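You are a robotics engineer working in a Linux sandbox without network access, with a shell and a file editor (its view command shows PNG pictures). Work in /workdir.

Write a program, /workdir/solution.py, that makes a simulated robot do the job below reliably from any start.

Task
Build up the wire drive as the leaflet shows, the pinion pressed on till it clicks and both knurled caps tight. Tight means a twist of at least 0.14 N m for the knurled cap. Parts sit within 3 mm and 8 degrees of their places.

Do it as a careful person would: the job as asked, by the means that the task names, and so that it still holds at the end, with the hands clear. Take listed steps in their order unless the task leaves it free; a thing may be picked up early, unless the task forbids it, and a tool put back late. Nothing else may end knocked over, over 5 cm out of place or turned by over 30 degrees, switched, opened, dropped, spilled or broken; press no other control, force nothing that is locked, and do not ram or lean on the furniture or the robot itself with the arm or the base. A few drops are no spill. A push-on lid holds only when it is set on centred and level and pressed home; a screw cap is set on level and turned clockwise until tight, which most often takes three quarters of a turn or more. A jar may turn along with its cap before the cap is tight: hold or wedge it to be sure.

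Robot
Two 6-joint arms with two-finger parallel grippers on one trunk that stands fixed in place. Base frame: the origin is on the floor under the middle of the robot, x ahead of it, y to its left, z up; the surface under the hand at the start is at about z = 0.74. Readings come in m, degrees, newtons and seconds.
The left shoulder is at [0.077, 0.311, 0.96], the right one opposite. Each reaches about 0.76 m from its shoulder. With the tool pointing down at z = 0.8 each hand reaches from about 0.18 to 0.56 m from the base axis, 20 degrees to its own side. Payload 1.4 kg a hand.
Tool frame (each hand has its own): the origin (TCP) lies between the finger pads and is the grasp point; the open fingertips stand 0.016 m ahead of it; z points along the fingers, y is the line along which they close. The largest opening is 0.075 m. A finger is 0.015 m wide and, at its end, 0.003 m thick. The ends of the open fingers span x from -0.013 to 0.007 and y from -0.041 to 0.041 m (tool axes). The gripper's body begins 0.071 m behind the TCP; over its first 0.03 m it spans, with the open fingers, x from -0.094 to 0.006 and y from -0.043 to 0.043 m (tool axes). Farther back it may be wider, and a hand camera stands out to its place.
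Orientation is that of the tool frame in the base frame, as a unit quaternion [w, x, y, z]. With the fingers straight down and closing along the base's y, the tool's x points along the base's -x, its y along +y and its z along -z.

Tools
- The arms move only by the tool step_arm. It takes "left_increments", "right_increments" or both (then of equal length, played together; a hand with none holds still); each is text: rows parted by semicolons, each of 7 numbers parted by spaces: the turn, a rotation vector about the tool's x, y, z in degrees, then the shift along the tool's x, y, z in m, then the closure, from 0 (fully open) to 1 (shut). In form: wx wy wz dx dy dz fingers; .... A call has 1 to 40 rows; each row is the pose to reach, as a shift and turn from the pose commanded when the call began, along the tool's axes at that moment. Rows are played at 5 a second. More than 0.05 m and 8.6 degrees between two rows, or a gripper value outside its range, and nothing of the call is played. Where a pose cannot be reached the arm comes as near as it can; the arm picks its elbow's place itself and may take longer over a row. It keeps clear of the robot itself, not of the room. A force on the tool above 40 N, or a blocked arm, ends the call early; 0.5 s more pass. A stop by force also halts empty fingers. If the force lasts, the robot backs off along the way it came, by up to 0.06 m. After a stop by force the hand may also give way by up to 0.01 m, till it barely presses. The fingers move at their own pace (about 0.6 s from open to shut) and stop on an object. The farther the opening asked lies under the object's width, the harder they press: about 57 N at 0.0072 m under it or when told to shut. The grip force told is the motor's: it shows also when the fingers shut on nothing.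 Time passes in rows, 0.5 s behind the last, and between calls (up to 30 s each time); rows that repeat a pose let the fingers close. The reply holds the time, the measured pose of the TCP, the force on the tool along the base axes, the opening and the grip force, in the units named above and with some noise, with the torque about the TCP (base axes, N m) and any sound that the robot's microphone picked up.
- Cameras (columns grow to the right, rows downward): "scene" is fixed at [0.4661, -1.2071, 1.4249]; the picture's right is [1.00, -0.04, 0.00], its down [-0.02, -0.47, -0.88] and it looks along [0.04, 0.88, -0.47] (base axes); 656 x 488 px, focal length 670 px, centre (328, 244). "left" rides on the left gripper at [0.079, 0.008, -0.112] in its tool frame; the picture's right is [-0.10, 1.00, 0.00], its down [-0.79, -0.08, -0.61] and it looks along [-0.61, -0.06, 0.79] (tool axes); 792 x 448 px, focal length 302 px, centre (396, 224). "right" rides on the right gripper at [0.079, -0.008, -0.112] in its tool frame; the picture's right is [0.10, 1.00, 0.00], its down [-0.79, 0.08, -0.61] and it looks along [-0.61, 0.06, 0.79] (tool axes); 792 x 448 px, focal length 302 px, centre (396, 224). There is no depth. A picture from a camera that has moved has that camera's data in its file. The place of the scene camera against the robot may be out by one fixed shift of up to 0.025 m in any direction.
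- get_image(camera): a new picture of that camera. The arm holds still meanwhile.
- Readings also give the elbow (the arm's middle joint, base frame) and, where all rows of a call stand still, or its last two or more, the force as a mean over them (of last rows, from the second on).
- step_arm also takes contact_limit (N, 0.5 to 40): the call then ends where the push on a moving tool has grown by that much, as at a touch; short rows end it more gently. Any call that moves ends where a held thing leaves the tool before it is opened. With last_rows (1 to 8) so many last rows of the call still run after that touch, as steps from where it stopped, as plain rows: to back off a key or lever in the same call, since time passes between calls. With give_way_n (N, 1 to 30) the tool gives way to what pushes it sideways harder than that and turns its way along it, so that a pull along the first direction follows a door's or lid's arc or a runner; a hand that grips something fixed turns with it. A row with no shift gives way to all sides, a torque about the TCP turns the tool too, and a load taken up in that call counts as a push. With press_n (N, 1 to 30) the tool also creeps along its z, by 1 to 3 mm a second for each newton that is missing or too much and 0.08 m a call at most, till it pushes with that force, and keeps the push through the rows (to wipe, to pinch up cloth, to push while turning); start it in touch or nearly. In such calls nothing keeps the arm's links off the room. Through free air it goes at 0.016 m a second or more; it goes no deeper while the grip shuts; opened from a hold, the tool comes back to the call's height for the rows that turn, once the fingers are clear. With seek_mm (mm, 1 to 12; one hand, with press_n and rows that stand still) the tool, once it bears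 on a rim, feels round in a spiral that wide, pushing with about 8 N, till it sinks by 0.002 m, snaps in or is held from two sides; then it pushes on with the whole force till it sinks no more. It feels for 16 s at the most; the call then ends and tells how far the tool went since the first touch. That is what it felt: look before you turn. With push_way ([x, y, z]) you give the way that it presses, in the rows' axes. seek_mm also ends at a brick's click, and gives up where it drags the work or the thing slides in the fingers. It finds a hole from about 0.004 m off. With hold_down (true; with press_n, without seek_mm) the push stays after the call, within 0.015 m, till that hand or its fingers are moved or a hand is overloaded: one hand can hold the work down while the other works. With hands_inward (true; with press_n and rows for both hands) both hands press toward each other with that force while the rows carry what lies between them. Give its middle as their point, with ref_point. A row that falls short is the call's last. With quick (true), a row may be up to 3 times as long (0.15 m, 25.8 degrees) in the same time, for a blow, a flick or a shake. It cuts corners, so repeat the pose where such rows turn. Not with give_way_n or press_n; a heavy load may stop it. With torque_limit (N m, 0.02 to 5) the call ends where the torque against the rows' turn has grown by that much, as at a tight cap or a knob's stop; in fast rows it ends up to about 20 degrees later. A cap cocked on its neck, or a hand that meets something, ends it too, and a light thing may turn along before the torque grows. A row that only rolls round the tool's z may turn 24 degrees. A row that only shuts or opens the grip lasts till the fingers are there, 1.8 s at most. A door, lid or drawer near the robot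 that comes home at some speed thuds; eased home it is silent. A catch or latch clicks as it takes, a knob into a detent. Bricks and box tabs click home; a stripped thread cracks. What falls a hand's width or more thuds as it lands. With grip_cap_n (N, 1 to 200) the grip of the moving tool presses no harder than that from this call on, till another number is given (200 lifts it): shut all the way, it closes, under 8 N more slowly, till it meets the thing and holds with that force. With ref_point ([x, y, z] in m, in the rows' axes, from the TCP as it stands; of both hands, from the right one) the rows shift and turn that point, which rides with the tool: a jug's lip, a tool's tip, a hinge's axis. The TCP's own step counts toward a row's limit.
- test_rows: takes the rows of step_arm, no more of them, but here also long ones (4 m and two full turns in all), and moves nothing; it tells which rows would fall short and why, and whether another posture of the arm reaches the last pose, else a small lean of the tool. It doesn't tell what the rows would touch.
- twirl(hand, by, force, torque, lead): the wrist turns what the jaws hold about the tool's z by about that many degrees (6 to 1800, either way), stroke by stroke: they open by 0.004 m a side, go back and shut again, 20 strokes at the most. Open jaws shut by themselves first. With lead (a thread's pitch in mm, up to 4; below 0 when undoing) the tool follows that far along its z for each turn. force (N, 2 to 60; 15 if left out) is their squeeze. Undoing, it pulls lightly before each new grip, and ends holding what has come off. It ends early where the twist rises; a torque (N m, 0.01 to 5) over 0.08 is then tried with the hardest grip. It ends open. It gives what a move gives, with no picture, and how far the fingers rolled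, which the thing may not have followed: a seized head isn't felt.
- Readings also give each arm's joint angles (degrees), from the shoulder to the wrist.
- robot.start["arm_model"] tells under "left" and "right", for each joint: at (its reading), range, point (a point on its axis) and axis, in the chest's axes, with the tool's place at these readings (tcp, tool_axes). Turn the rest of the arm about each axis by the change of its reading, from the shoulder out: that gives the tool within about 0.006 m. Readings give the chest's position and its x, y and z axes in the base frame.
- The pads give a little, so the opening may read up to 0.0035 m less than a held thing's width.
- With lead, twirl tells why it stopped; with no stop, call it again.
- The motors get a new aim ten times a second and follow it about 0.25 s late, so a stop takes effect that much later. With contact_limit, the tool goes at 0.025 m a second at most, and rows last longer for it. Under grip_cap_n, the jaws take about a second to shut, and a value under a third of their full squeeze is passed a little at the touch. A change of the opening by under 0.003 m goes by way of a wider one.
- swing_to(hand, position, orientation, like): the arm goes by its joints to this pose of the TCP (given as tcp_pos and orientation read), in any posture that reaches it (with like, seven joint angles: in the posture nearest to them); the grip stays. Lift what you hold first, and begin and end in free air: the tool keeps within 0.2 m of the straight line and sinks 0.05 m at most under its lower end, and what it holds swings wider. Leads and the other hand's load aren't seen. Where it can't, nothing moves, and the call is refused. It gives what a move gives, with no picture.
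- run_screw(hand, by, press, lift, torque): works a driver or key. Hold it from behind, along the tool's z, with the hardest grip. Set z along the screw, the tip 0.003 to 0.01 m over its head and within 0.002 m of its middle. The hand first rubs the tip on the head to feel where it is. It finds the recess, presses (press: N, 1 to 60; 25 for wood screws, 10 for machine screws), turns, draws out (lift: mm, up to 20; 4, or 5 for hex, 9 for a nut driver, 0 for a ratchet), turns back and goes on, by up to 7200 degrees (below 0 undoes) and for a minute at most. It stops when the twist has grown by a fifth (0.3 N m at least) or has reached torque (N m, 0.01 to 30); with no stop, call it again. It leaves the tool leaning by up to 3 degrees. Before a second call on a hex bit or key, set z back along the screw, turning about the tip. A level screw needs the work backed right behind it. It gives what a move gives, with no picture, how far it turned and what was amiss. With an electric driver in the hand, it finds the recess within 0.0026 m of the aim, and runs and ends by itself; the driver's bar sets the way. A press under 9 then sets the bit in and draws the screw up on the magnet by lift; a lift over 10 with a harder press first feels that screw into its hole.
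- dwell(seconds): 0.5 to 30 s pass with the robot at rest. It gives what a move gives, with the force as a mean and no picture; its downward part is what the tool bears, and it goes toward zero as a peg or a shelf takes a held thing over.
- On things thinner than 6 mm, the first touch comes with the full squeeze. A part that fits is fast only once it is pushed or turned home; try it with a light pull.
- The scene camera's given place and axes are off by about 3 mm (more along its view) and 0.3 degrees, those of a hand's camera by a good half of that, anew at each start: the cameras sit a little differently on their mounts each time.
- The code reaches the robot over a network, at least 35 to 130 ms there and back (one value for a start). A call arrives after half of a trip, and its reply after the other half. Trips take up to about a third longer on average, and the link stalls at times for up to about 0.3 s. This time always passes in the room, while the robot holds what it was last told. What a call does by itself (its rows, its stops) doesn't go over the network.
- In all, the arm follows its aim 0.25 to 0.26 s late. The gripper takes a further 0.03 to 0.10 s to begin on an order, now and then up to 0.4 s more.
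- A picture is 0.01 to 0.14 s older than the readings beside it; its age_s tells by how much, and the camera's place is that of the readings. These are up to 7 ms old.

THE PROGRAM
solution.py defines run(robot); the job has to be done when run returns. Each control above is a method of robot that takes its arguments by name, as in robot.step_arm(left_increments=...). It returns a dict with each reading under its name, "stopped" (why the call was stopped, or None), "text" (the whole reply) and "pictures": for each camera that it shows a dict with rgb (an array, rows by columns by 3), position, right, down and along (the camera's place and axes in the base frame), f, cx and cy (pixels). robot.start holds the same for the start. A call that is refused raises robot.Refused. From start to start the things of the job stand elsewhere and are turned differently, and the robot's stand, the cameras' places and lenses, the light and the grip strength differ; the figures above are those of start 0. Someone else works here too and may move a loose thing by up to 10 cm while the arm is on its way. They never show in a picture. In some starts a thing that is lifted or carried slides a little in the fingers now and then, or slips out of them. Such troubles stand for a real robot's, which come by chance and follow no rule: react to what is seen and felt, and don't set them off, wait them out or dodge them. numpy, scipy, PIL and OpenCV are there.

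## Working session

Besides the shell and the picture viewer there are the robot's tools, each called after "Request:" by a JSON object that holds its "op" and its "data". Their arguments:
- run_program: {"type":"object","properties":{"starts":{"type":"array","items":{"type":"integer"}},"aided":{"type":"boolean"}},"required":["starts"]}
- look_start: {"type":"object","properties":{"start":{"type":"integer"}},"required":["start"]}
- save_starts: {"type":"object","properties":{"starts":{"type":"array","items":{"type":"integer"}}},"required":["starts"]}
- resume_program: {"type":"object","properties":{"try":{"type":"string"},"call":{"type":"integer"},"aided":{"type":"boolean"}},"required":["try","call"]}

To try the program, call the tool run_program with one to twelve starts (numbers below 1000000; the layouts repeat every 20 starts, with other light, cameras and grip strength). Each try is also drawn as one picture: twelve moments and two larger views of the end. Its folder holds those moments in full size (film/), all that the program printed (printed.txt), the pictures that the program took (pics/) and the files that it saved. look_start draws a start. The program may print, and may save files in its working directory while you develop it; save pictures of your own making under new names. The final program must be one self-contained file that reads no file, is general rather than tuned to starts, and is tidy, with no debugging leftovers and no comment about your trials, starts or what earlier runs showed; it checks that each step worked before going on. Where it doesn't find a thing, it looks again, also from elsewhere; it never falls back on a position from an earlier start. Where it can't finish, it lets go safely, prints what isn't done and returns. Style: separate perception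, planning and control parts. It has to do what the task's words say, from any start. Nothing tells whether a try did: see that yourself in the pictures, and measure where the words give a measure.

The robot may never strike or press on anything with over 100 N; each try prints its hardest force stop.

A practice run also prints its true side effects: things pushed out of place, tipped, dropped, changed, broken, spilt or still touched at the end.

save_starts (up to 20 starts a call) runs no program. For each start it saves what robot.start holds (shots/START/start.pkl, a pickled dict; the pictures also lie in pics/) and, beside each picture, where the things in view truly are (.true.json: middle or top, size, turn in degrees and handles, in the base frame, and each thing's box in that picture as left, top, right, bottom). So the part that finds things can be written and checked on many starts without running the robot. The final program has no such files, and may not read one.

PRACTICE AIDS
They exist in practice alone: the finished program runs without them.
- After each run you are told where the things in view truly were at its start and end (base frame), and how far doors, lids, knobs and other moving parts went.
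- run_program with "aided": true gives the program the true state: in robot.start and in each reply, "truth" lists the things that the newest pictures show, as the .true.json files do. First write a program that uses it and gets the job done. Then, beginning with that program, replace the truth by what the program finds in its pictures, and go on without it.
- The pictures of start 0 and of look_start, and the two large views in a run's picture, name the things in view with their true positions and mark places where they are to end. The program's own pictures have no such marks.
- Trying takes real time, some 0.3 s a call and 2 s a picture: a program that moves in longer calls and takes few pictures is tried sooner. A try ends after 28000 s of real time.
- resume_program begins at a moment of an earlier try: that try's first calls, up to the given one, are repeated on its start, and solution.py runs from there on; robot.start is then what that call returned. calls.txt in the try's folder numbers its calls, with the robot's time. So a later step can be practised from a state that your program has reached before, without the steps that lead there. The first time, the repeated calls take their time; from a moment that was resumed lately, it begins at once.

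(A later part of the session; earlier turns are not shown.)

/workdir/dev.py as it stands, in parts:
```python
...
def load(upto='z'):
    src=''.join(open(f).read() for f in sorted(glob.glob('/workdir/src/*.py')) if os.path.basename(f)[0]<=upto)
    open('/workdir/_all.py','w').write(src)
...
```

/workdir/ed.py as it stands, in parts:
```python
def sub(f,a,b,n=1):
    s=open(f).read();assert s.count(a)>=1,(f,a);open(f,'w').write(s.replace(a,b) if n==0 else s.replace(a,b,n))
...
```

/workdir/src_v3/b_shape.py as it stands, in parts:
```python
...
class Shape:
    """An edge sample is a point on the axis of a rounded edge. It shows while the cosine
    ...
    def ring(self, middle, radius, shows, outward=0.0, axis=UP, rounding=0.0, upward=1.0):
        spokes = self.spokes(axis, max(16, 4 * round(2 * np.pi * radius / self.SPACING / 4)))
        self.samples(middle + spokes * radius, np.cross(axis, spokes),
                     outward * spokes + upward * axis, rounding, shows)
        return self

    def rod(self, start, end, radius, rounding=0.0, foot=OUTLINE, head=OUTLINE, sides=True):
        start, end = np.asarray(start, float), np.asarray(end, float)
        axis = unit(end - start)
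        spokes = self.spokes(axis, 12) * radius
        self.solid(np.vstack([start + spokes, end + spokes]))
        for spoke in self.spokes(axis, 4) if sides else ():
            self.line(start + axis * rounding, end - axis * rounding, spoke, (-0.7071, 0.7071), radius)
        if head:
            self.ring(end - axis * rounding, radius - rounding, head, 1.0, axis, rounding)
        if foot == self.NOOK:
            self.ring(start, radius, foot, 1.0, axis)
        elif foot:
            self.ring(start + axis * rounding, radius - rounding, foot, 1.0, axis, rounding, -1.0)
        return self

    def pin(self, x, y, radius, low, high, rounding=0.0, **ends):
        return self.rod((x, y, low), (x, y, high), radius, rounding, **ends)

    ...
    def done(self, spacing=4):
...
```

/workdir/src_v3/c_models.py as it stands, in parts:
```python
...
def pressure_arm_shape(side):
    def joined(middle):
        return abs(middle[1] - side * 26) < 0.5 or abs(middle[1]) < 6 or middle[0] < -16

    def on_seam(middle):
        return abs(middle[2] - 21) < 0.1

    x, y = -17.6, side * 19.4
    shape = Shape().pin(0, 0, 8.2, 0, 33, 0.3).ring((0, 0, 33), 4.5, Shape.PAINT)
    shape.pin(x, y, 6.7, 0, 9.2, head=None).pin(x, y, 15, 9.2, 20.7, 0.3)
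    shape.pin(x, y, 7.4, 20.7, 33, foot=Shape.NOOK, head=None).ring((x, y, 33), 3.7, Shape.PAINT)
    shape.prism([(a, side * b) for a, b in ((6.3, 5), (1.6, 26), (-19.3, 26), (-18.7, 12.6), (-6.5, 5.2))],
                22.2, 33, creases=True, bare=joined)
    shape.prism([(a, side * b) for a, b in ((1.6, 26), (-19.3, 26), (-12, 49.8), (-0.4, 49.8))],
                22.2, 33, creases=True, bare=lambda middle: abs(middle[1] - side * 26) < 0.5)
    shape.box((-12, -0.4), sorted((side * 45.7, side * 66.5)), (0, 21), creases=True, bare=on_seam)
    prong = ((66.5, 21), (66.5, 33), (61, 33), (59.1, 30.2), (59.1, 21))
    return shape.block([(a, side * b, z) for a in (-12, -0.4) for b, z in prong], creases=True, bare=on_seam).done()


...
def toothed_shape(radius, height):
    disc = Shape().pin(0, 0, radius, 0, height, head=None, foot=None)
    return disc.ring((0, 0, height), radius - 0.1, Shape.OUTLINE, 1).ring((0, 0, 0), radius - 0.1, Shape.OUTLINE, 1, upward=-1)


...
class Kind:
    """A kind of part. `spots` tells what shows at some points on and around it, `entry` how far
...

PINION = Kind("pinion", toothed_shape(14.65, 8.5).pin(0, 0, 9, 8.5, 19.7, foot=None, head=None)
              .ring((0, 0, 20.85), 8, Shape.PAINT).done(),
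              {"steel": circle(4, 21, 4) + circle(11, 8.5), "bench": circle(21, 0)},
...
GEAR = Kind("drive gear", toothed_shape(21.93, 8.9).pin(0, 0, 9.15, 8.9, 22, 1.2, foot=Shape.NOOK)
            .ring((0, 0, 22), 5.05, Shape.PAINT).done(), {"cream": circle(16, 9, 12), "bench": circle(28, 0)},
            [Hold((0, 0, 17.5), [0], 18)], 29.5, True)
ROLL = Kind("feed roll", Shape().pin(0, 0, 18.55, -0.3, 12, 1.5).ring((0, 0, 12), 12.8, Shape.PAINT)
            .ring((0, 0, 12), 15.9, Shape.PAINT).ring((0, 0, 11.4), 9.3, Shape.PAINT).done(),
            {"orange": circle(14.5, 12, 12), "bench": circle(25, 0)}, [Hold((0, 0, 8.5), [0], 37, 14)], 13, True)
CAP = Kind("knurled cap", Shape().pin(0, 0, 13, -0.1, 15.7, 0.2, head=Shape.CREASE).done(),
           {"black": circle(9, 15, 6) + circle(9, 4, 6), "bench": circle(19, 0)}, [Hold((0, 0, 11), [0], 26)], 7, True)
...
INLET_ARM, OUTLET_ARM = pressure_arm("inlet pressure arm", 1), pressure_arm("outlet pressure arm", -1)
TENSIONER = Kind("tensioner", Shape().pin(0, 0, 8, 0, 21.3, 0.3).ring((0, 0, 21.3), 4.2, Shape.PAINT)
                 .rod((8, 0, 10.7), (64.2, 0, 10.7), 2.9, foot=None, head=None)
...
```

View /workdir/v/a.png

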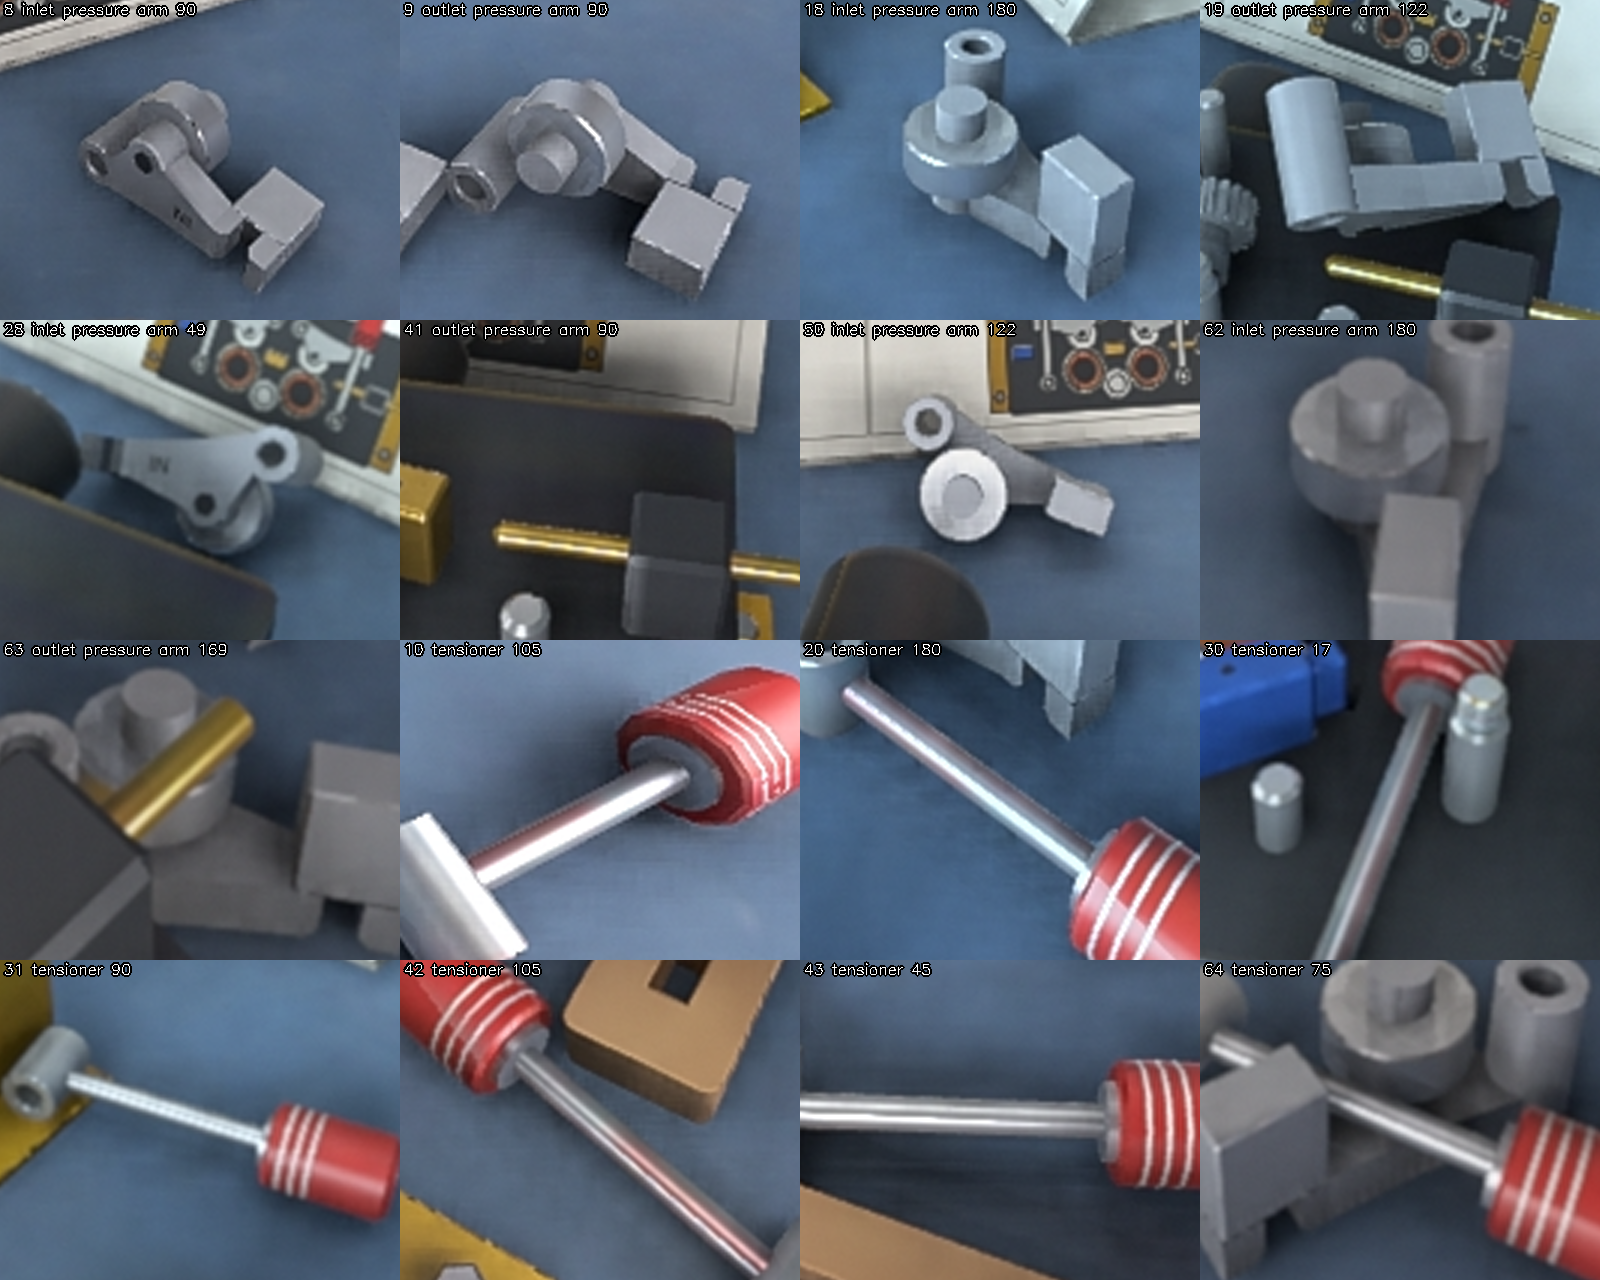

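```bash
cd /workdir && cat dev.py | head -60; cat > /tmp/e.py <<'E'
from ed import *
f='src/c_models.py'
sub(f,'''    shape = Shape().pin(0, 0, 8.2, 0, 33, 0.3).ring((0, 0, 33), 4.5, Shape.PAINT)
''','''    shape = Shape().pin(0, 0, 8.2, 0, 33, 0.3).mark(4.5, top=33, bottom=0)
''')
sub(f,'''PINION = Kind("pinion", toothed_shape(14.65, 8.5).pin(0, 0, 9, 8.5, 19.7, foot=None, head=None)
              .ring((0, 0, 20.85), 8, Shape.PAINT).done(),''','''PINION = Kind("pinion", toothed_shape(14.65, 8.5).pin(0, 0, 9, 8.5, 19.7, foot=None, head=None)
              .mark(8, top=20.85).mark(4.1, bottom=0).done(),''')
sub(f,'''            .ring((0, 0, 22), 5.05, Shape.PAINT).done(),''','''            .mark(5.05, top=22, bottom=0).done(),''')
sub(f,'''Shape().pin(0, 0, 18.55, -0.3, 12, 1.5).ring((0, 0, 12), 12.8, Shape.PAINT)
            .ring((0, 0, 12), 15.9, Shape.PAINT).ring((0, 0, 11.4), 9.3, Shape.PAINT).done(),''','''Shape().pin(0, 0, 18.55, -0.3, 12, 1.5).mark(12.8, top=12, bottom=-0.3)
            .mark(15.9, top=12, bottom=-0.3).mark(9.3, top=11.4, bottom=0.3).done(),''')
sub(f,'''Shape().pin(0, 0, 13, -0.1, 15.7, 0.2, head=Shape.CREASE).done(),''','''Shape().pin(0, 0, 13, -0.1, 15.7, 0.2, head=Shape.CREASE, foot=Shape.CREASE)
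           .mark(4.1, bottom=0).done(),''')
sub(f,'''.ring((0, 0, 21.3), 4.2, Shape.PAINT)''','''.mark(4.2, top=21.3, bottom=0)''')
sub('src/b_shape.py','''    def rod(self,''','''    def mark(self, radius, top=None, bottom=None):
        """Circles about the axis, such as a bore's, on the faces at these heights."""
        for height, upward in ((top, 1), (bottom, -1)):
            if height is not None:
                self.ring((0, 0, height), radius, self.PAINT, upward=upward)
        return self

    def rod(self,''')
E
PYTHONPATH=. python /tmp/e.py && python build.py && python - <<'E'
import json,pickle,glob
s=pickle.load(open('/workdir/runs/035_start20/start.pkl','rb'))
print(s['arm_model']['left']['range'])
E
```

```text
import glob,pickle,sys,os,time
def load(upto='z'):
    src=''.join(open(f).read() for f in sorted(glob.glob('/workdir/src/*.py')) if os.path.basename(f)[0]<=upto)
    open('/workdir/_all.py','w').write(src)
load(os.environ.get('UPTO','z'))
from _all import *
def campose(p):
    return pose(p['position'],Rotation.from_matrix(np.array([p['right'],p['down'],p['along']]).T).as_matrix())
def tcp(r,h):
    q=r[h+'_orientation'];return pose(r[h+'_tcp_pos'],Rotation.from_quat([*q[1:],q[0]]).as_matrix())
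def draw(view,items,sc=2,crop=None,size=None):
    im=cv2.resize(view.rgb[:,:,::-1],None,fx=sc,fy=sc,interpolation=cv2.INTER_CUBIC)
    allp=[]
    for sh,fr in items:
        pr=EdgeProbe(view,sh,fr)
        if len(pr.points)<1: continue
        pr.search(4);m,w=pr.match(fr,1.5);w=w/np.maximum(pr.weight,1e-6)
        for u,ww in zip(pr.pixels,w):
            cv2.circle(im,tuple(np.round(((u+.5)*sc-.5)*8).astype(int)),7,(0,255,0) if ww>0.5 else (0,255,255) if ww>0.2 else (0,0,255),-1,cv2.LINE_AA,3)
        allp.append(pr.pixels)
    if crop is not None and allp:
        P=(allp[0] if crop=='first' else np.vstack(allp))*sc;c=(P.min(0)+P.max(0))/2;h=(P.max(0)-P.min(0))/2+8*sc
        h=np.array(size)*max(h/np.array(size))
        M=np.array([[-2*h[0]/size[0],0,c[0]+h[0]],[0,-2*h[1]/size[1],c[1]+h[1]]])
        return cv2.warpAffine(im,M,size,flags=cv2.INTER_LINEAR|cv2.WARP_INVERSE_MAP)
    return im[::-1,::-1].copy()
def sheet(ims,cols,out):
    ims=list(ims)
    while len(ims)%cols: ims.append(np.zeros_like(ims[0]))
    cv2.imwrite(out,np.vstack([np.hstack(ims[i:i+cols]) for i in range(0,len(ims),cols)]))
def label(im,t):
    cv2.putText(im,t,(3,14),0,0.5,(0,0,0),3);cv2.putText(im,t,(3,14),0,0.5,(255,255,255),1);return im
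def refine(build,P,obs,fixed=(),rounds=6,sig=2.0,blurs=(2,1.5,1,1,0.8,0.8,0.8,0.8),key=lambda o:()):
    """obs: list of [view,frame,prior,cov]"""
    keys=[k for k in P if k not in fixed];P=dict(P);P0=dict(P)
    for it in range(rounds):
        B_={}
        for kk in set(map(key,obs)):
          sh=build(P,*kk);alts=[]
          for k in keys:
            for e in (0.002,-0.002,0.0003):
                a=build({**P,k:P[k]+e},*kk)
                if len(a.points)==len(sh.points):break
            else: print('bad',k);a=sh
            alts.append((a,e))
          B_[kk]=sh,alts
        H=np.eye(len(keys))/sig**2;g=np.array([P0[k]-P[k] for k in keys])/sig**2;sc=[]
        for o in obs:
            sh,alts=B_[key(o)]
            f=fit_shape([o[0]],sh,o[2],o[3],o[1],(1.5,blurs[it]));o[1]=f.frame;sc.append(f.score)
            pr=EdgeProbe(o[0],sh,o[1])
            if len(pr.points)<10:continue
            pr.search(9);m,w=pr.match(o[1],blurs[it]);J=pr.jacobian(o[1]);eye=apply(inverse(o[1]),o[0].camera[:3,3])
            B=np.array([np.sum((a.edges(eye)[0][pr.index]-pr.points)*J[:,:3],1)/e for a,e in alts]).T
            B[np.abs(B)>50]=0
            A=(J.T*w)@J+np.linalg.inv(o[3]);C=(J.T*w)@B
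            H+=(B.T*w)@B-C.T@np.linalg.solve(A,C);g+=(B.T*w)@m-C.T@np.linalg.solve(A,(J.T*w)@m+np.linalg.inv(o[3])@step_between(o[1],o[2]))
        d=np.linalg.solve(H,g)
        for k,x in zip(keys,d):P[k]+=x
    print('score',np.round(np.mean(sc),3),np.round(np.min(sc),3))
[[-148.0, 173.0], [-88.0, 118.0], [0.0, 0.0], [2.0, 175.0], [-88.0, 88.0], [2.0, 178.0], [-118.0, 118.0]]
```

```bash
cd /workdir && ls && wc -l src/* && cat src/a_geometry.py src/b_shape.py src/c_models.py
```

```text
__pycache__
_all.py
_res.py
arm_fit.py
ba0.py
base.py
build.py
crop.py
dev.py
dev2.py
devlog.py
drops.pkl
drops.py
dv.py
e1.py
ed.py
exp_cap.py
exp_cap2.py
exp_drag.py
exp_drag2.py
exp_drop.py
exp_fric.py
exp_seek.py
exp_survey.py
exp_swing.py
find_test.out
find_test.py
fing_fit.py
fr.py
hdata.pkl
hdata.py
intr.py
kd.pkl
kin.py
kinfit.py
kinfit2.py
kv.py
lay.py
layouts.pkl
miss.py
mont.py
ortho.py
part_fit.py
parts_view.py
pfit.py
pics
plate.pkl
plate2.pkl
plate2.py
plate_fit.py
res.py
runs
sdata.py
shots
show.py
sk.py
solution.py
src
src_v1
src_v2
src_v3
start0
sv.py
t1.py
t10.py
t11.py
t12.py
t13.py
t14.py
t15.py
t16.py
t17.py
t18.py
t19.py
t2.py
t20.py
t21.py
t22.py
t23.py
t24.py
t25.py
t26.py
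t27.py
t3.py
t3a.out
t3b.out
t4.py
t5.py
t6.py
t7.py
t8.py
t9.py
ts.py
v
   126 src/a_geometry.py
   179 src/b_shape.py
   194 src/c_models.py
   220 src/d_fit.py
   127 src/e_find.py
   156 src/f_chain.py
   316 src/g_plan.py
   234 src/h_hand.py
   118 src/i_look.py
   220 src/j_work.py
   101 src/k_job.py
  1991 total
import contextlib
import copy
import itertools

import cv2
import numpy as np
from scipy.spatial import ConvexHull
from scipy.spatial.transform import Rotation

MM = 1e-3
UP = np.array([0.0, 0.0, 1.0])


# ----------------------------------------------------------------------------
# Geometry. Poses are 4 x 4 matrices; lengths are in m, and angles in degrees
# except within rotation vectors.
# ----------------------------------------------------------------------------

def unit(v):
    v = np.asarray(v, float)
    return v / np.maximum(np.linalg.norm(v, axis=-1, keepdims=True), 1e-12)


def wrap(angle):
    return (angle + 180.0) % 360.0 - 180.0


def turn(vector):
    return cv2.Rodrigues(np.asarray(vector, float))[0]


def turn_vector(matrix):
    return cv2.Rodrigues(np.ascontiguousarray(matrix[:3, :3]))[0].ravel()


def turn_z(angle):
    return turn(UP * np.radians(angle))


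def pose(position=(0.0, 0.0, 0.0), rotation=None):
    result = np.eye(4)
    result[:3, 3] = position
    if rotation is not None:
        result[:3, :3] = rotation
    return result


def level_pose(position, yaw=0.0):
    return pose(position, turn_z(yaw))


def inverse(frame):
    return pose(-frame[:3, :3].T @ frame[:3, 3], frame[:3, :3].T)


def apply(frame, points):
    return np.asarray(points, float) @ frame[:3, :3].T + frame[:3, 3]


def shifted(frame, offset):
    return pose(frame[:3, 3] + offset, frame[:3, :3])


def raised(frame, height):
    return shifted(frame, UP * height)


def turned_about(frame, point, rotation):
    return pose(point + rotation @ (frame[:3, 3] - point), rotation @ frame[:3, :3])


def nudged(frame, step):
    """The frame after a small shift and turn along its own axes."""
    return frame @ pose(step[:3], turn(step[3:]))


def step_between(first, second):
    relative = inverse(first) @ second
    return np.r_[relative[:3, 3], turn_vector(relative)]


def distance_between(first, second):
    """How far two poses lie apart: a length and an angle."""
    step = step_between(first, second)
    return np.linalg.norm(step[:3]), np.degrees(np.linalg.norm(step[3:]))


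def blend(first, second, share):
    return nudged(first, share * step_between(first, second))


def yaw_of(frame):
    return np.degrees(np.arctan2(frame[1, 0] - frame[0, 1], frame[0, 0] + frame[1, 1]))


def lean_of(frame):
    return np.degrees(np.arccos(np.clip(frame[2, 2], -1.0, 1.0)))


def slid_to(frame, other):
    """The frame, slid and turned on the level to where the other is."""
    return pose(np.r_[other[:2, 3], frame[2, 3]], turn_z(yaw_of(other @ inverse(frame))) @ frame[:3, :3])


def spread(shift_mm, turn_deg):
    """Covariance of a pose along its own axes."""
    return np.diag(np.r_[np.ones(3) * shift_mm * MM, np.radians(np.ones(3) * turn_deg)] ** 2)


def carrier(relative):
    """Turns a small step of one frame into that of a frame fixed to it at `relative`."""
    back = relative[:3, :3].T
    x, y, z = relative[:3, 3]
    lever = np.array([[0, z, -y], [-z, 0, x], [y, -x, 0]])
    return np.block([[back, back @ lever], [np.zeros((3, 3)), back]])


def carried(covariance, relative):
    return carrier(relative) @ covariance @ carrier(relative).T


def resting_doubt(frame, reach):
    """Covariance of the pose of a thing that may have slid and turned by so many mm and degrees."""
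    return carried(spread((reach, reach, 1), (0.4, 0.4, reach)), pose(rotation=frame[:3, :3]))


# ----------------------------------------------------------------------------
# Shapes: convex solids, for hiding and collisions, and the edges they show.
# Their figures are given in mm.
# ----------------------------------------------------------------------------

class Shape:
    """An edge sample is a point on the axis of a rounded edge. It shows while the cosine
    between its outward direction and the direction to the eye lies within its range.
    A soft one, such as a glint, shows so many times less exactly."""

    SPACING = 1.6
    OUTLINE, CREASE, NOOK, PAINT = (-0.72, 0.72), (-0.72, 1.1), (0.72, 1.1), (0.1, 1.1)

    def __init__(self):
        self.solids, self.rows = [], []

    def solid(self, corners):
        corners = np.asarray(corners, float) * MM
        hull = ConvexHull(corners)
        middle = (corners.min(0) + corners.max(0)) / 2
        self.solids.append((np.unique(np.round(hull.equations, 7), axis=0), middle,
                            np.linalg.norm(corners - middle, axis=1).max(), corners))
        return self

    @staticmethod
    def creases(hull):
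        """Each edge of a hull: its two corners, its outward direction and the sine of half its bend."""
        normals = {}
        for face, plane in zip(hull.simplices, hull.equations):
            for pair in itertools.combinations(sorted(face), 2):
                normals.setdefault(pair, []).append(plane[:3])
        edges = [(i, j, a + b, np.linalg.norm(a - b) / 2) for (i, j), (a, b) in sorted(normals.items())]
        return [edge for edge in edges if edge[3] > 0.15]

    def samples(self, points, tangents, outward, radius, shows, softness=1.0):
        count = len(points)
        full = [np.broadcast_to(a, (count, 3)) for a in (np.asarray(points) * MM, unit(tangents), unit(outward))]
        rest = np.tile([radius * MM, *shows, len(self.solids) - 1, softness], (count, 1))
        self.rows.append(np.hstack(full + [rest]))

    def line(self, start, end, outward, shows, radius=0.0, softness=1.0):
        start, end = np.asarray(start, float), np.asarray(end, float)
        count = max(1, round(np.linalg.norm(end - start) / self.SPACING))
        shares = (np.arange(count)[:, None] + 0.5) / count
        self.samples(start + shares * (end - start), end - start, outward, radius, shows, softness)
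        return self

    @staticmethod
    def spokes(axis, count):
        first = unit(np.cross(axis, [1, 0, 0] if abs(axis[0]) < 0.9 else [0, 1, 0]))
        angles = np.arange(count)[:, None] * 2 * np.pi / count
        return np.cos(angles) * first + np.sin(angles) * np.cross(axis, first)

    def ring(self, middle, radius, shows, outward=0.0, axis=UP, rounding=0.0, upward=1.0):
        spokes = self.spokes(axis, max(16, 4 * round(2 * np.pi * radius / self.SPACING / 4)))
        self.samples(middle + spokes * radius, np.cross(axis, spokes),
                     outward * spokes + upward * axis, rounding, shows)
        return self

    def mark(self, radius, top=None, bottom=None):
        """Circles about the axis, such as a bore's, on the faces at these heights."""
        for height, upward in ((top, 1), (bottom, -1)):
            if height is not None:
                self.ring((0, 0, height), radius, self.PAINT, upward=upward)
        return self

    def rod(self, start, end, radius, rounding=0.0, foot=OUTLINE, head=OUTLINE, sides=True):
        start, end = np.asarray(start, float), np.asarray(end, float)
        axis = unit(end - start)
        spokes = self.spokes(axis, 12) * radius
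        self.solid(np.vstack([start + spokes, end + spokes]))
        for spoke in self.spokes(axis, 4) if sides else ():
            self.line(start + axis * rounding, end - axis * rounding, spoke, (-0.7071, 0.7071), radius)
        if head:
            self.ring(end - axis * rounding, radius - rounding, head, 1.0, axis, rounding)
        if foot == self.NOOK:
            self.ring(start, radius, foot, 1.0, axis)
        elif foot:
            self.ring(start + axis * rounding, radius - rounding, foot, 1.0, axis, rounding, -1.0)
        return self

    def pin(self, x, y, radius, low, high, rounding=0.0, **ends):
        return self.rod((x, y, low), (x, y, high), radius, rounding, **ends)

    def block(self, corners, rounding=0.0, creases=False, bare=lambda middle: False):
        """The convex hull of the corners, grown by the rounding. `bare` leaves edges out."""
        corners = np.asarray(corners, float)
        self.solid(corners + rounding * np.sign(corners - corners.mean(0)))
        for i, j, outward, sine in self.creases(ConvexHull(corners)):
            if not bare((corners[i] + corners[j]) / 2):
                self.line(corners[i], corners[j], outward, (-sine, 1.1 if creases else sine), rounding)
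        return self

    def prism(self, outline, low, high, **options):
        return self.block([(x, y, z) for z in (low, high) for x, y in outline], **options)

    def box(self, x, y, z, rounding=0.0, **options):
        core = [(low + rounding, high - rounding) for low, high in (x, y, z)]
        return self.block(list(itertools.product(*core)), rounding, **options)

    def mass(self, x, y, z):
        """A box whose edges are not looked for."""
        return self.solid(list(itertools.product(x, y, z)))

    def slot(self, x, y, z):
        corners = np.array([(x[0], y[0], z), (x[1], y[0], z), (x[1], y[1], z), (x[0], y[1], z)])
        for a, b in zip(corners, np.roll(corners, -1, 0)):
            self.line(a, b, UP, self.PAINT)
        return self

    def join(self, other, offset=(0.0, 0.0, 0.0), softening=0.0):
        """Takes in another shape, shifted by so many m, and its edges that much softer."""
        self.rows += [rows + np.r_[offset, np.zeros(9), len(self.solids), softening] for rows in other.rows]
        for *_, corners in other.solids:
            self.solid((corners + offset) / MM)
        return self

    @staticmethod
    def skin(corners, spacing):
        """Points spread over the faces of a hull."""
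        points = []
        for a, b, c in corners[ConvexHull(corners).simplices]:
            count = 1 + int(np.linalg.norm([b - a, c - a, c - b], axis=1).max() / spacing)
            u, v = np.triu_indices(count + 1)
            points.append(a + (np.outer(v - u, b - a) + np.outer(u, c - a)) / count)
        points = np.vstack(points)
        return np.vstack([corners, points[np.unique(np.round(points / spacing), axis=0, return_index=True)[1]]])

    def done(self, spacing=4):
        self.cloud = np.vstack([self.skin(solid[3], spacing * MM) for solid in self.solids])
        rows = np.vstack(self.rows) if self.rows else np.zeros((0, 14))
        self.points, self.tangents, self.outward = rows[:, 0:3], rows[:, 3:6], rows[:, 6:9]
        self.radius, self.least, self.most, self.owner, self.softness = rows[:, 9:].T
        self.corners = np.vstack([solid[3] for solid in self.solids])
        self.middle = (self.corners.min(0) + self.corners.max(0)) / 2
        self.size = np.linalg.norm(self.corners - self.middle, axis=1).max()
        return self

    def edges(self, eye):
        """Each sample's point as seen from the eye, and whether it faces the eye."""
        sight = eye - self.points
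        sight -= self.tangents * np.sum(sight * self.tangents, axis=1, keepdims=True)
        reach = np.linalg.norm(sight, axis=1, keepdims=True)
        sight /= reach
        facing = np.sum(sight * self.outward, axis=1)
        side = np.cross(self.tangents, sight)
        side *= np.where(np.sum(side * self.outward, axis=1) < 0, -1.0, 1.0)[:, None]
        radius = self.radius[:, None]
        return self.points + radius * unit(side + sight * radius / reach), (facing > self.least) & (facing <= self.most)

    def hides(self, eye, points, margin=-0.3 * MM, owner=None):
        """Which points lie behind this shape, grown by the margin."""
        hidden = np.zeros(len(points), bool)
        rays = points - eye
        lengths = np.linalg.norm(rays, axis=1)
        for index, (planes, middle, size, _) in enumerate(self.solids):
            along = rays @ (middle - eye) / lengths
            near = np.sum((middle - eye) ** 2) - along ** 2 < (size + abs(margin)) ** 2
            near = np.flatnonzero(near & ~hidden if owner is None else near & ~hidden & (owner != index))
            if len(near):
                rate = rays[near] @ planes[:, :3].T
                rate[np.abs(rate) < 1e-12] = 1e-12
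                meets = (margin - planes[:, :3] @ eye - planes[:, 3]) / rate
                enters = np.where(rate < 0, meets, 0.0).max(1)
                leaves = np.where(rate > 0, meets, np.inf).min(1)
                hidden[near] = (enters < leaves) & (enters < 1 - 0.5 * MM / lengths[near])
        return hidden

    def gap(self, points):
        """Roughly the least distance of the points from this shape; below 0 if one lies within."""
        return min((points @ planes[:, :3].T + planes[:, 3]).max(1).min() for planes, *_ in self.solids)

    def meets(self, here, other, there):
        """Whether this shape and another overlap by more than a millimetre."""
        if np.linalg.norm(apply(here, self.middle) - apply(there, other.middle)) > self.size + other.size:
            return False
        return other.gap(apply(inverse(there) @ here, self.cloud)) < -1 * MM


# ----------------------------------------------------------------------------
# Models of the housing, the hand and the parts. The housing's origin lies on
# its plate between the two studs, x to the back and y to the inlet; a part's
# origin lies under its bore or body, with the axes that it has when fitted.
# ----------------------------------------------------------------------------

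PLATE_HEIGHT = 68 * MM
HOLDER_HEIGHT = 17.5 * MM
BENCH = -PLATE_HEIGHT
FULL_OPENING = 75 * MM
HOVER = 13 * MM
THREAD_LENGTH, THREAD_PITCH = 5 * MM, 1.25 * MM


def housing_shape():
    front, back, half, thickness, corner = -37.6, 72.7, 107.7, 10.0, 7
    outline = [(x, side * y) for side in (1, -1) for x, y in
               ((front, half - 4), (front + 4, half), (back - 4, half), (back, half - 4))]
    shape = Shape().solid([(x, y, z) for x, y in outline for z in (0, -thickness)])
    for start, end, outward in (((front, corner - half), (front, half - corner), (-1, 0)),
                                ((back, corner - half), (back, half - corner), (1, 0)),
                                ((front + corner, -half), (back - corner, -half), (0, -1)),
                                ((front + corner, half), (back - corner, half), (0, 1))):
        shape.line((*start, -0.3), (*end, -0.3), (*outward, 1), Shape.OUTLINE, 0.3)
        shape.line((*start, -thickness), (*end, -thickness), (*outward, -1), Shape.OUTLINE, 0.3)
    shape.slot((15.4, 22.2), (-7.2, 7.2), 0).slot((15.5, 22.1), (84.8, 99.2), 0)
    shape.pin(-14, 0, 3.9, 0, 14.9, 2.8, foot=Shape.NOOK)
    for side in (1, -1):
        shape.pin(0, side * 32, 4.9, 0, 23.9, 2.8, foot=Shape.NOOK).pin(0, side * 32, 4, 23.9, 29.7, 2.8, foot=None)
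        shape.pin(-10, side * 68, 8, 0, 15, foot=Shape.NOOK, head=None)
        shape.pin(-10, side * 68, 4, 15, 35.6, 2.8, foot=Shape.NOOK)
        shape.pin(52, side * 13, 3.9, 0, 30.6, 2.8, foot=Shape.NOOK)
        shape.mass((front, back), (side * 102, side * 108), (-68, -thickness))
        shape.mass((front, back), (side * 108, side * 128), (-68, -60))
    shape.rod((18.8, -57, 16.7), (18.8, -123.7, 16.7), 2.5, 0.3).mass((8, 30), (-102, -82), (0, 26))
    return shape.mass((-38, 45), (-28, 28), (-62, -thickness)).mass((45, 125), (-27, 27), (-68, -12)).done(20)


def finger_shape(side):
    """One finger, its inner face at y = 0. A section: z, back and front x, inner y, thickness there."""
    sections = ((15.5, -6.6, 5.3, 0, 3, 3), (-12.4, -29.6, 6.3, 0.6, 5, 7.1),
                (-36, -51, 7, 2.2, 8, 16.2), (-57, -75, 7, 2.2, 22, 27))
    rings = [np.array([(back, side * inner, z), (front, side * inner, z),
                       (back, side * thin, z), (front, side * thick, z)])
             for z, back, front, inner, thin, thick in sections]
    shape = Shape()
    for low, high in zip(rings, rings[1:]):
        shape.solid(np.vstack([low, high]))
        if high[0, 2] > -40:
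            shape.line(low[3], high[3], (1, side, 0.3), Shape.OUTLINE)
        if high[0, 2] > -20:
            shape.line(low[0], high[0], (-1, -side, 0.5), Shape.OUTLINE)
            shape.line(low[0], low[1], (0, -side, 1), Shape.OUTLINE).line(low[1], low[3], (1, 0, 1), Shape.OUTLINE)
    return shape.mass((-94, 7), (0, side * 27), (-57, -68)).done(3.5)


HOUSING = housing_shape()
FINGERS = {side: finger_shape(side) for side in (1, -1)}
PALM = Shape().mass((-94, 7), (-55, 55), (-100, -61)).done(7)
CAMERA = [(x, y, z) for x, z in ((96, -98), (61, -124), (76, -144), (111, -117)) for y in (-26, 26)]
WRIST = Shape().pin(-44, 0, 36, -205, -100, head=None, foot=None, sides=False).solid(CAMERA).mass(
    (-10, 80), (-18, 18), (-140, -118)).done(8)
HOLDER = Shape().mass((-17, 17), (-31, 31), (-17.5, 0)).done(20)


def fingers_at(tool, opening):
    return [(shape, tool @ pose((0, side * opening / 2, 0))) for side, shape in FINGERS.items()]


def hand_cloud(opening):
    fingers = [apply(frame, shape.cloud) for shape, frame in fingers_at(np.eye(4), opening)]
    return np.vstack(fingers + [PALM.cloud, WRIST.cloud])


def finger_pair(opening):
    """The outlines of both fingers as one shape, in the tool's frame."""
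    shape = Shape().mass((-94, 7), (-55, 55), (-100, -57))
    for side, finger in FINGERS.items():
        shape.rows += [rows + np.r_[0, side * opening / 2, np.zeros(10), 1, 0] for rows in finger.rows]
    return shape.done(50)


def pressure_arm_shape(side):
    def joined(middle):
        return abs(middle[1] - side * 26) < 0.5 or abs(middle[1]) < 6 or middle[0] < -16

    def on_seam(middle):
        return abs(middle[2] - 21) < 0.1

    x, y = -17.6, side * 19.4
    shape = Shape().pin(0, 0, 8.2, 0, 33, 0.3).mark(4.5, top=33, bottom=0)
    shape.pin(x, y, 6.7, 0, 9.2, head=None).pin(x, y, 15, 9.2, 20.7, 0.3)
    shape.pin(x, y, 7.4, 20.7, 33, foot=Shape.NOOK, head=None).ring((x, y, 33), 3.7, Shape.PAINT)
    shape.prism([(a, side * b) for a, b in ((6.3, 5), (1.6, 26), (-19.3, 26), (-18.7, 12.6), (-6.5, 5.2))],
                22.2, 33, creases=True, bare=joined)
    shape.prism([(a, side * b) for a, b in ((1.6, 26), (-19.3, 26), (-12, 49.8), (-0.4, 49.8))],
                22.2, 33, creases=True, bare=lambda middle: abs(middle[1] - side * 26) < 0.5)
    shape.box((-12, -0.4), sorted((side * 45.7, side * 66.5)), (0, 21), creases=True, bare=on_seam)
    prong = ((66.5, 21), (66.5, 33), (61, 33), (59.1, 30.2), (59.1, 21))
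    return shape.block([(a, side * b, z) for a in (-12, -0.4) for b, z in prong], creases=True, bare=on_seam).done()


def guide_shape(half):
    body = Shape().box((-6, 6), (-half, half), (0, 24.6), 1.0)
    for side in (1, -1):
        body.line((side * 5.2, 1 - half, 23.8), (side * 5.2, half - 1, 23.8), (side, 0, 1), Shape.NOOK, softness=3)
        body.line((-5, side * (half - 0.8), 23.8), (5, side * (half - 0.8), 23.8), (0, side, 1), Shape.NOOK, softness=3)
        body.ring((0, side * (half + 0.1), 14.5), 1.1, (0.4, 1.1), axis=np.array([0, side, 0]))
    return body.box((-3, 3), (-6.8, 6.8), (-6.9, 0), bare=lambda middle: middle[2] > -1).done()


def toothed_shape(radius, height):
    disc = Shape().pin(0, 0, radius, 0, height, head=None, foot=None)
    return disc.ring((0, 0, height), radius - 0.1, Shape.OUTLINE, 1).ring((0, 0, 0), radius - 0.1, Shape.OUTLINE, 1, upward=-1)


class Hold:
    """A way to grip a part (mm): the point between the pads, the hand's yaws in the part's frame,
    the width gripped, and how much wider the jaws may open."""

    def __init__(self, middle, yaws, width, play=16, cost=0.0):
        self.middle, self.yaws, self.cost = np.array(middle) * MM, yaws, cost
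        self.width, self.play = width * MM, play * MM


class Kind:
    """A kind of part. `spots` tells what shows at some points on and around it, `entry` how far
    over its seat it meets its pin or slot, `rest` how far over the bench it stands, and `swing`
    which way it turns on its pin to clear the feed roll."""

    def __init__(self, name, shape, spots, holds, entry, is_round=False, rest=0.0, swing=0):
        self.name, self.shape, self.holds, self.is_round, self.swing = name, shape, holds, is_round, swing
        self.spots = {stuff: np.array(points) * MM for stuff, points in spots.items()}
        self.entry, self.rest = entry * MM, rest
        self.height = shape.corners[:, 2].max()
        self.yaws = [0] if is_round else range(-90, 90, 6) if rest else range(0, 360, 6)

    def spun_like(self, frame, other):
        """A round part's pose, turned about its own axis as the other pose is."""
        return frame @ level_pose((0, 0, 0), self.is_round * yaw_of(inverse(frame) @ other))


def circle(radius, z, count=8):
    return [(x, y, z) for x, y, _ in Shape.spokes(UP, count) * radius]


def pressure_arm(name, side):
    steel = [(0, 7, 33), (-6, 12, 33), (-4, 20, 33), (-12, 26, 33), (-4, 30, 33), (-10, 35, 33), (-6, 46, 33),
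             (-6, 63, 33), (-27, 19, 21), (-24, 27, 21), (-24, 11, 21), (0, -6, 33)]
    around = [(15, 0), (0, -15), (-16, -8), (-40, 19), (-34, 36), (-20, 50), (-6, 74), (8, 56), (9, 35), (12, 18)]
    spots = {"steel": [(x, side * y, z) for x, y, z in steel], "bench": [(x, side * y, 0) for x, y in around]}
    holds = [Hold((-3.5, side * 21.6, 29.5), [0, 180], 59.7, 3.5, 6),
             Hold((-11, side * 19.4, 29.5), [side * -78, side * 102], 27.5),
             Hold((-8.5, side * 9.4, 29.5), [side * 45, side * -135], 41.8, 12, 5)]
    return Kind(name, pressure_arm_shape(side), spots, holds, 31, swing=-side)


def guide(name, half, stuff):
    spots = {stuff: [(x, y, z) for x in (-3, 3) for y in (-7, 0, 7) for z in (8, 22)],
             "wood": [(x, y, 0) for x, y in ((-11, -11), (-11, 11), (11, -11), (11, 11), (0, -17), (0, 17))]}
    holds = [Hold((0, 0, 18), [0, 180], 2 * half), Hold((2.5, 0, 20.5), [0], 2 * half, cost=2),
             Hold((0, 0, 18), [90, -90], 12, cost=6)]
    return Kind(name, guide_shape(half), spots, holds, 7, rest=HOLDER_HEIGHT)


PINION = Kind("pinion", toothed_shape(14.65, 8.5).pin(0, 0, 9, 8.5, 19.7, foot=None, head=None)
              .mark(8, top=20.85).mark(4.1, bottom=0).done(),
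              {"steel": circle(4, 21, 4) + circle(11, 8.5), "bench": circle(21, 0)},
              [Hold((0, 0, 17.5), [0], 18)], 14, True)
GEAR = Kind("drive gear", toothed_shape(21.93, 8.9).pin(0, 0, 9.15, 8.9, 22, 1.2, foot=Shape.NOOK)
            .mark(5.05, top=22, bottom=0).done(), {"cream": circle(16, 9, 12), "bench": circle(28, 0)},
            [Hold((0, 0, 17.5), [0], 18)], 29.5, True)
ROLL = Kind("feed roll", Shape().pin(0, 0, 18.55, -0.3, 12, 1.5).mark(12.8, top=12, bottom=-0.3)
            .mark(15.9, top=12, bottom=-0.3).mark(9.3, top=11.4, bottom=0.3).done(),
            {"orange": circle(14.5, 12, 12), "bench": circle(25, 0)}, [Hold((0, 0, 8.5), [0], 37, 14)], 13, True)
CAP = Kind("knurled cap", Shape().pin(0, 0, 13, -0.1, 15.7, 0.2, head=Shape.CREASE, foot=Shape.CREASE)
           .mark(4.1, bottom=0).done(),
           {"black": circle(9, 15, 6) + circle(9, 4, 6), "bench": circle(19, 0)}, [Hold((0, 0, 11), [0], 26)], 7, True)
BLUE_GUIDE, BRASS_GUIDE = guide("blue wire guide", 9.9, "blue"), guide("brass wire guide", 10.9, "brass")
INLET_ARM, OUTLET_ARM = pressure_arm("inlet pressure arm", 1), pressure_arm("outlet pressure arm", -1)
TENSIONER = Kind("tensioner", Shape().pin(0, 0, 8, 0, 21.3, 0.3).mark(4.2, top=21.3, bottom=0)
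                 .rod((8, 0, 10.7), (64.2, 0, 10.7), 2.9, foot=None, head=None)
                 .rod((64.2, 0, 10.7), (96.4, 0, 10.7), 10.75, 2.5).done(),
                 {"red": [(x, y, 13) for x in (84, 92) for y in (-5, 5)],
                  "shiny": [(x, 0, 11) for x in (-4, 4, 16, 28, 40, 52)],
                  "bench": [(x, y, 0) for x, y in ((-15, 0), (20, -11), (20, 11), (45, -11), (45, 11), (105, 0))]},
                 [Hold((34, 0, 11), [0, 180], 6), Hold((0, 0, 14), range(-60, 61, 10), 16, cost=8)], 21)

# The leaflet's steps: a kind of part, and where its origin sits on the housing (mm).
STEPS = [(PINION, (-14, 0, 0)), (GEAR, (0, 32, 0)), (GEAR, (0, -32, 0)), (ROLL, (0, 32, 9)), (ROLL, (0, -32, 9)),
         (BLUE_GUIDE, (18.8, 92, 0)), (BRASS_GUIDE, (18.8, 0, 0)), (CAP, (0, 32, 22.6)), (CAP, (0, -32, 22.6)),
         (INLET_ARM, (52, 13, 0)), (OUTLET_ARM, (52, -13, 0)), (TENSIONER, (-10, 68, 15)), (TENSIONER, (-10, -68, 15))]
```

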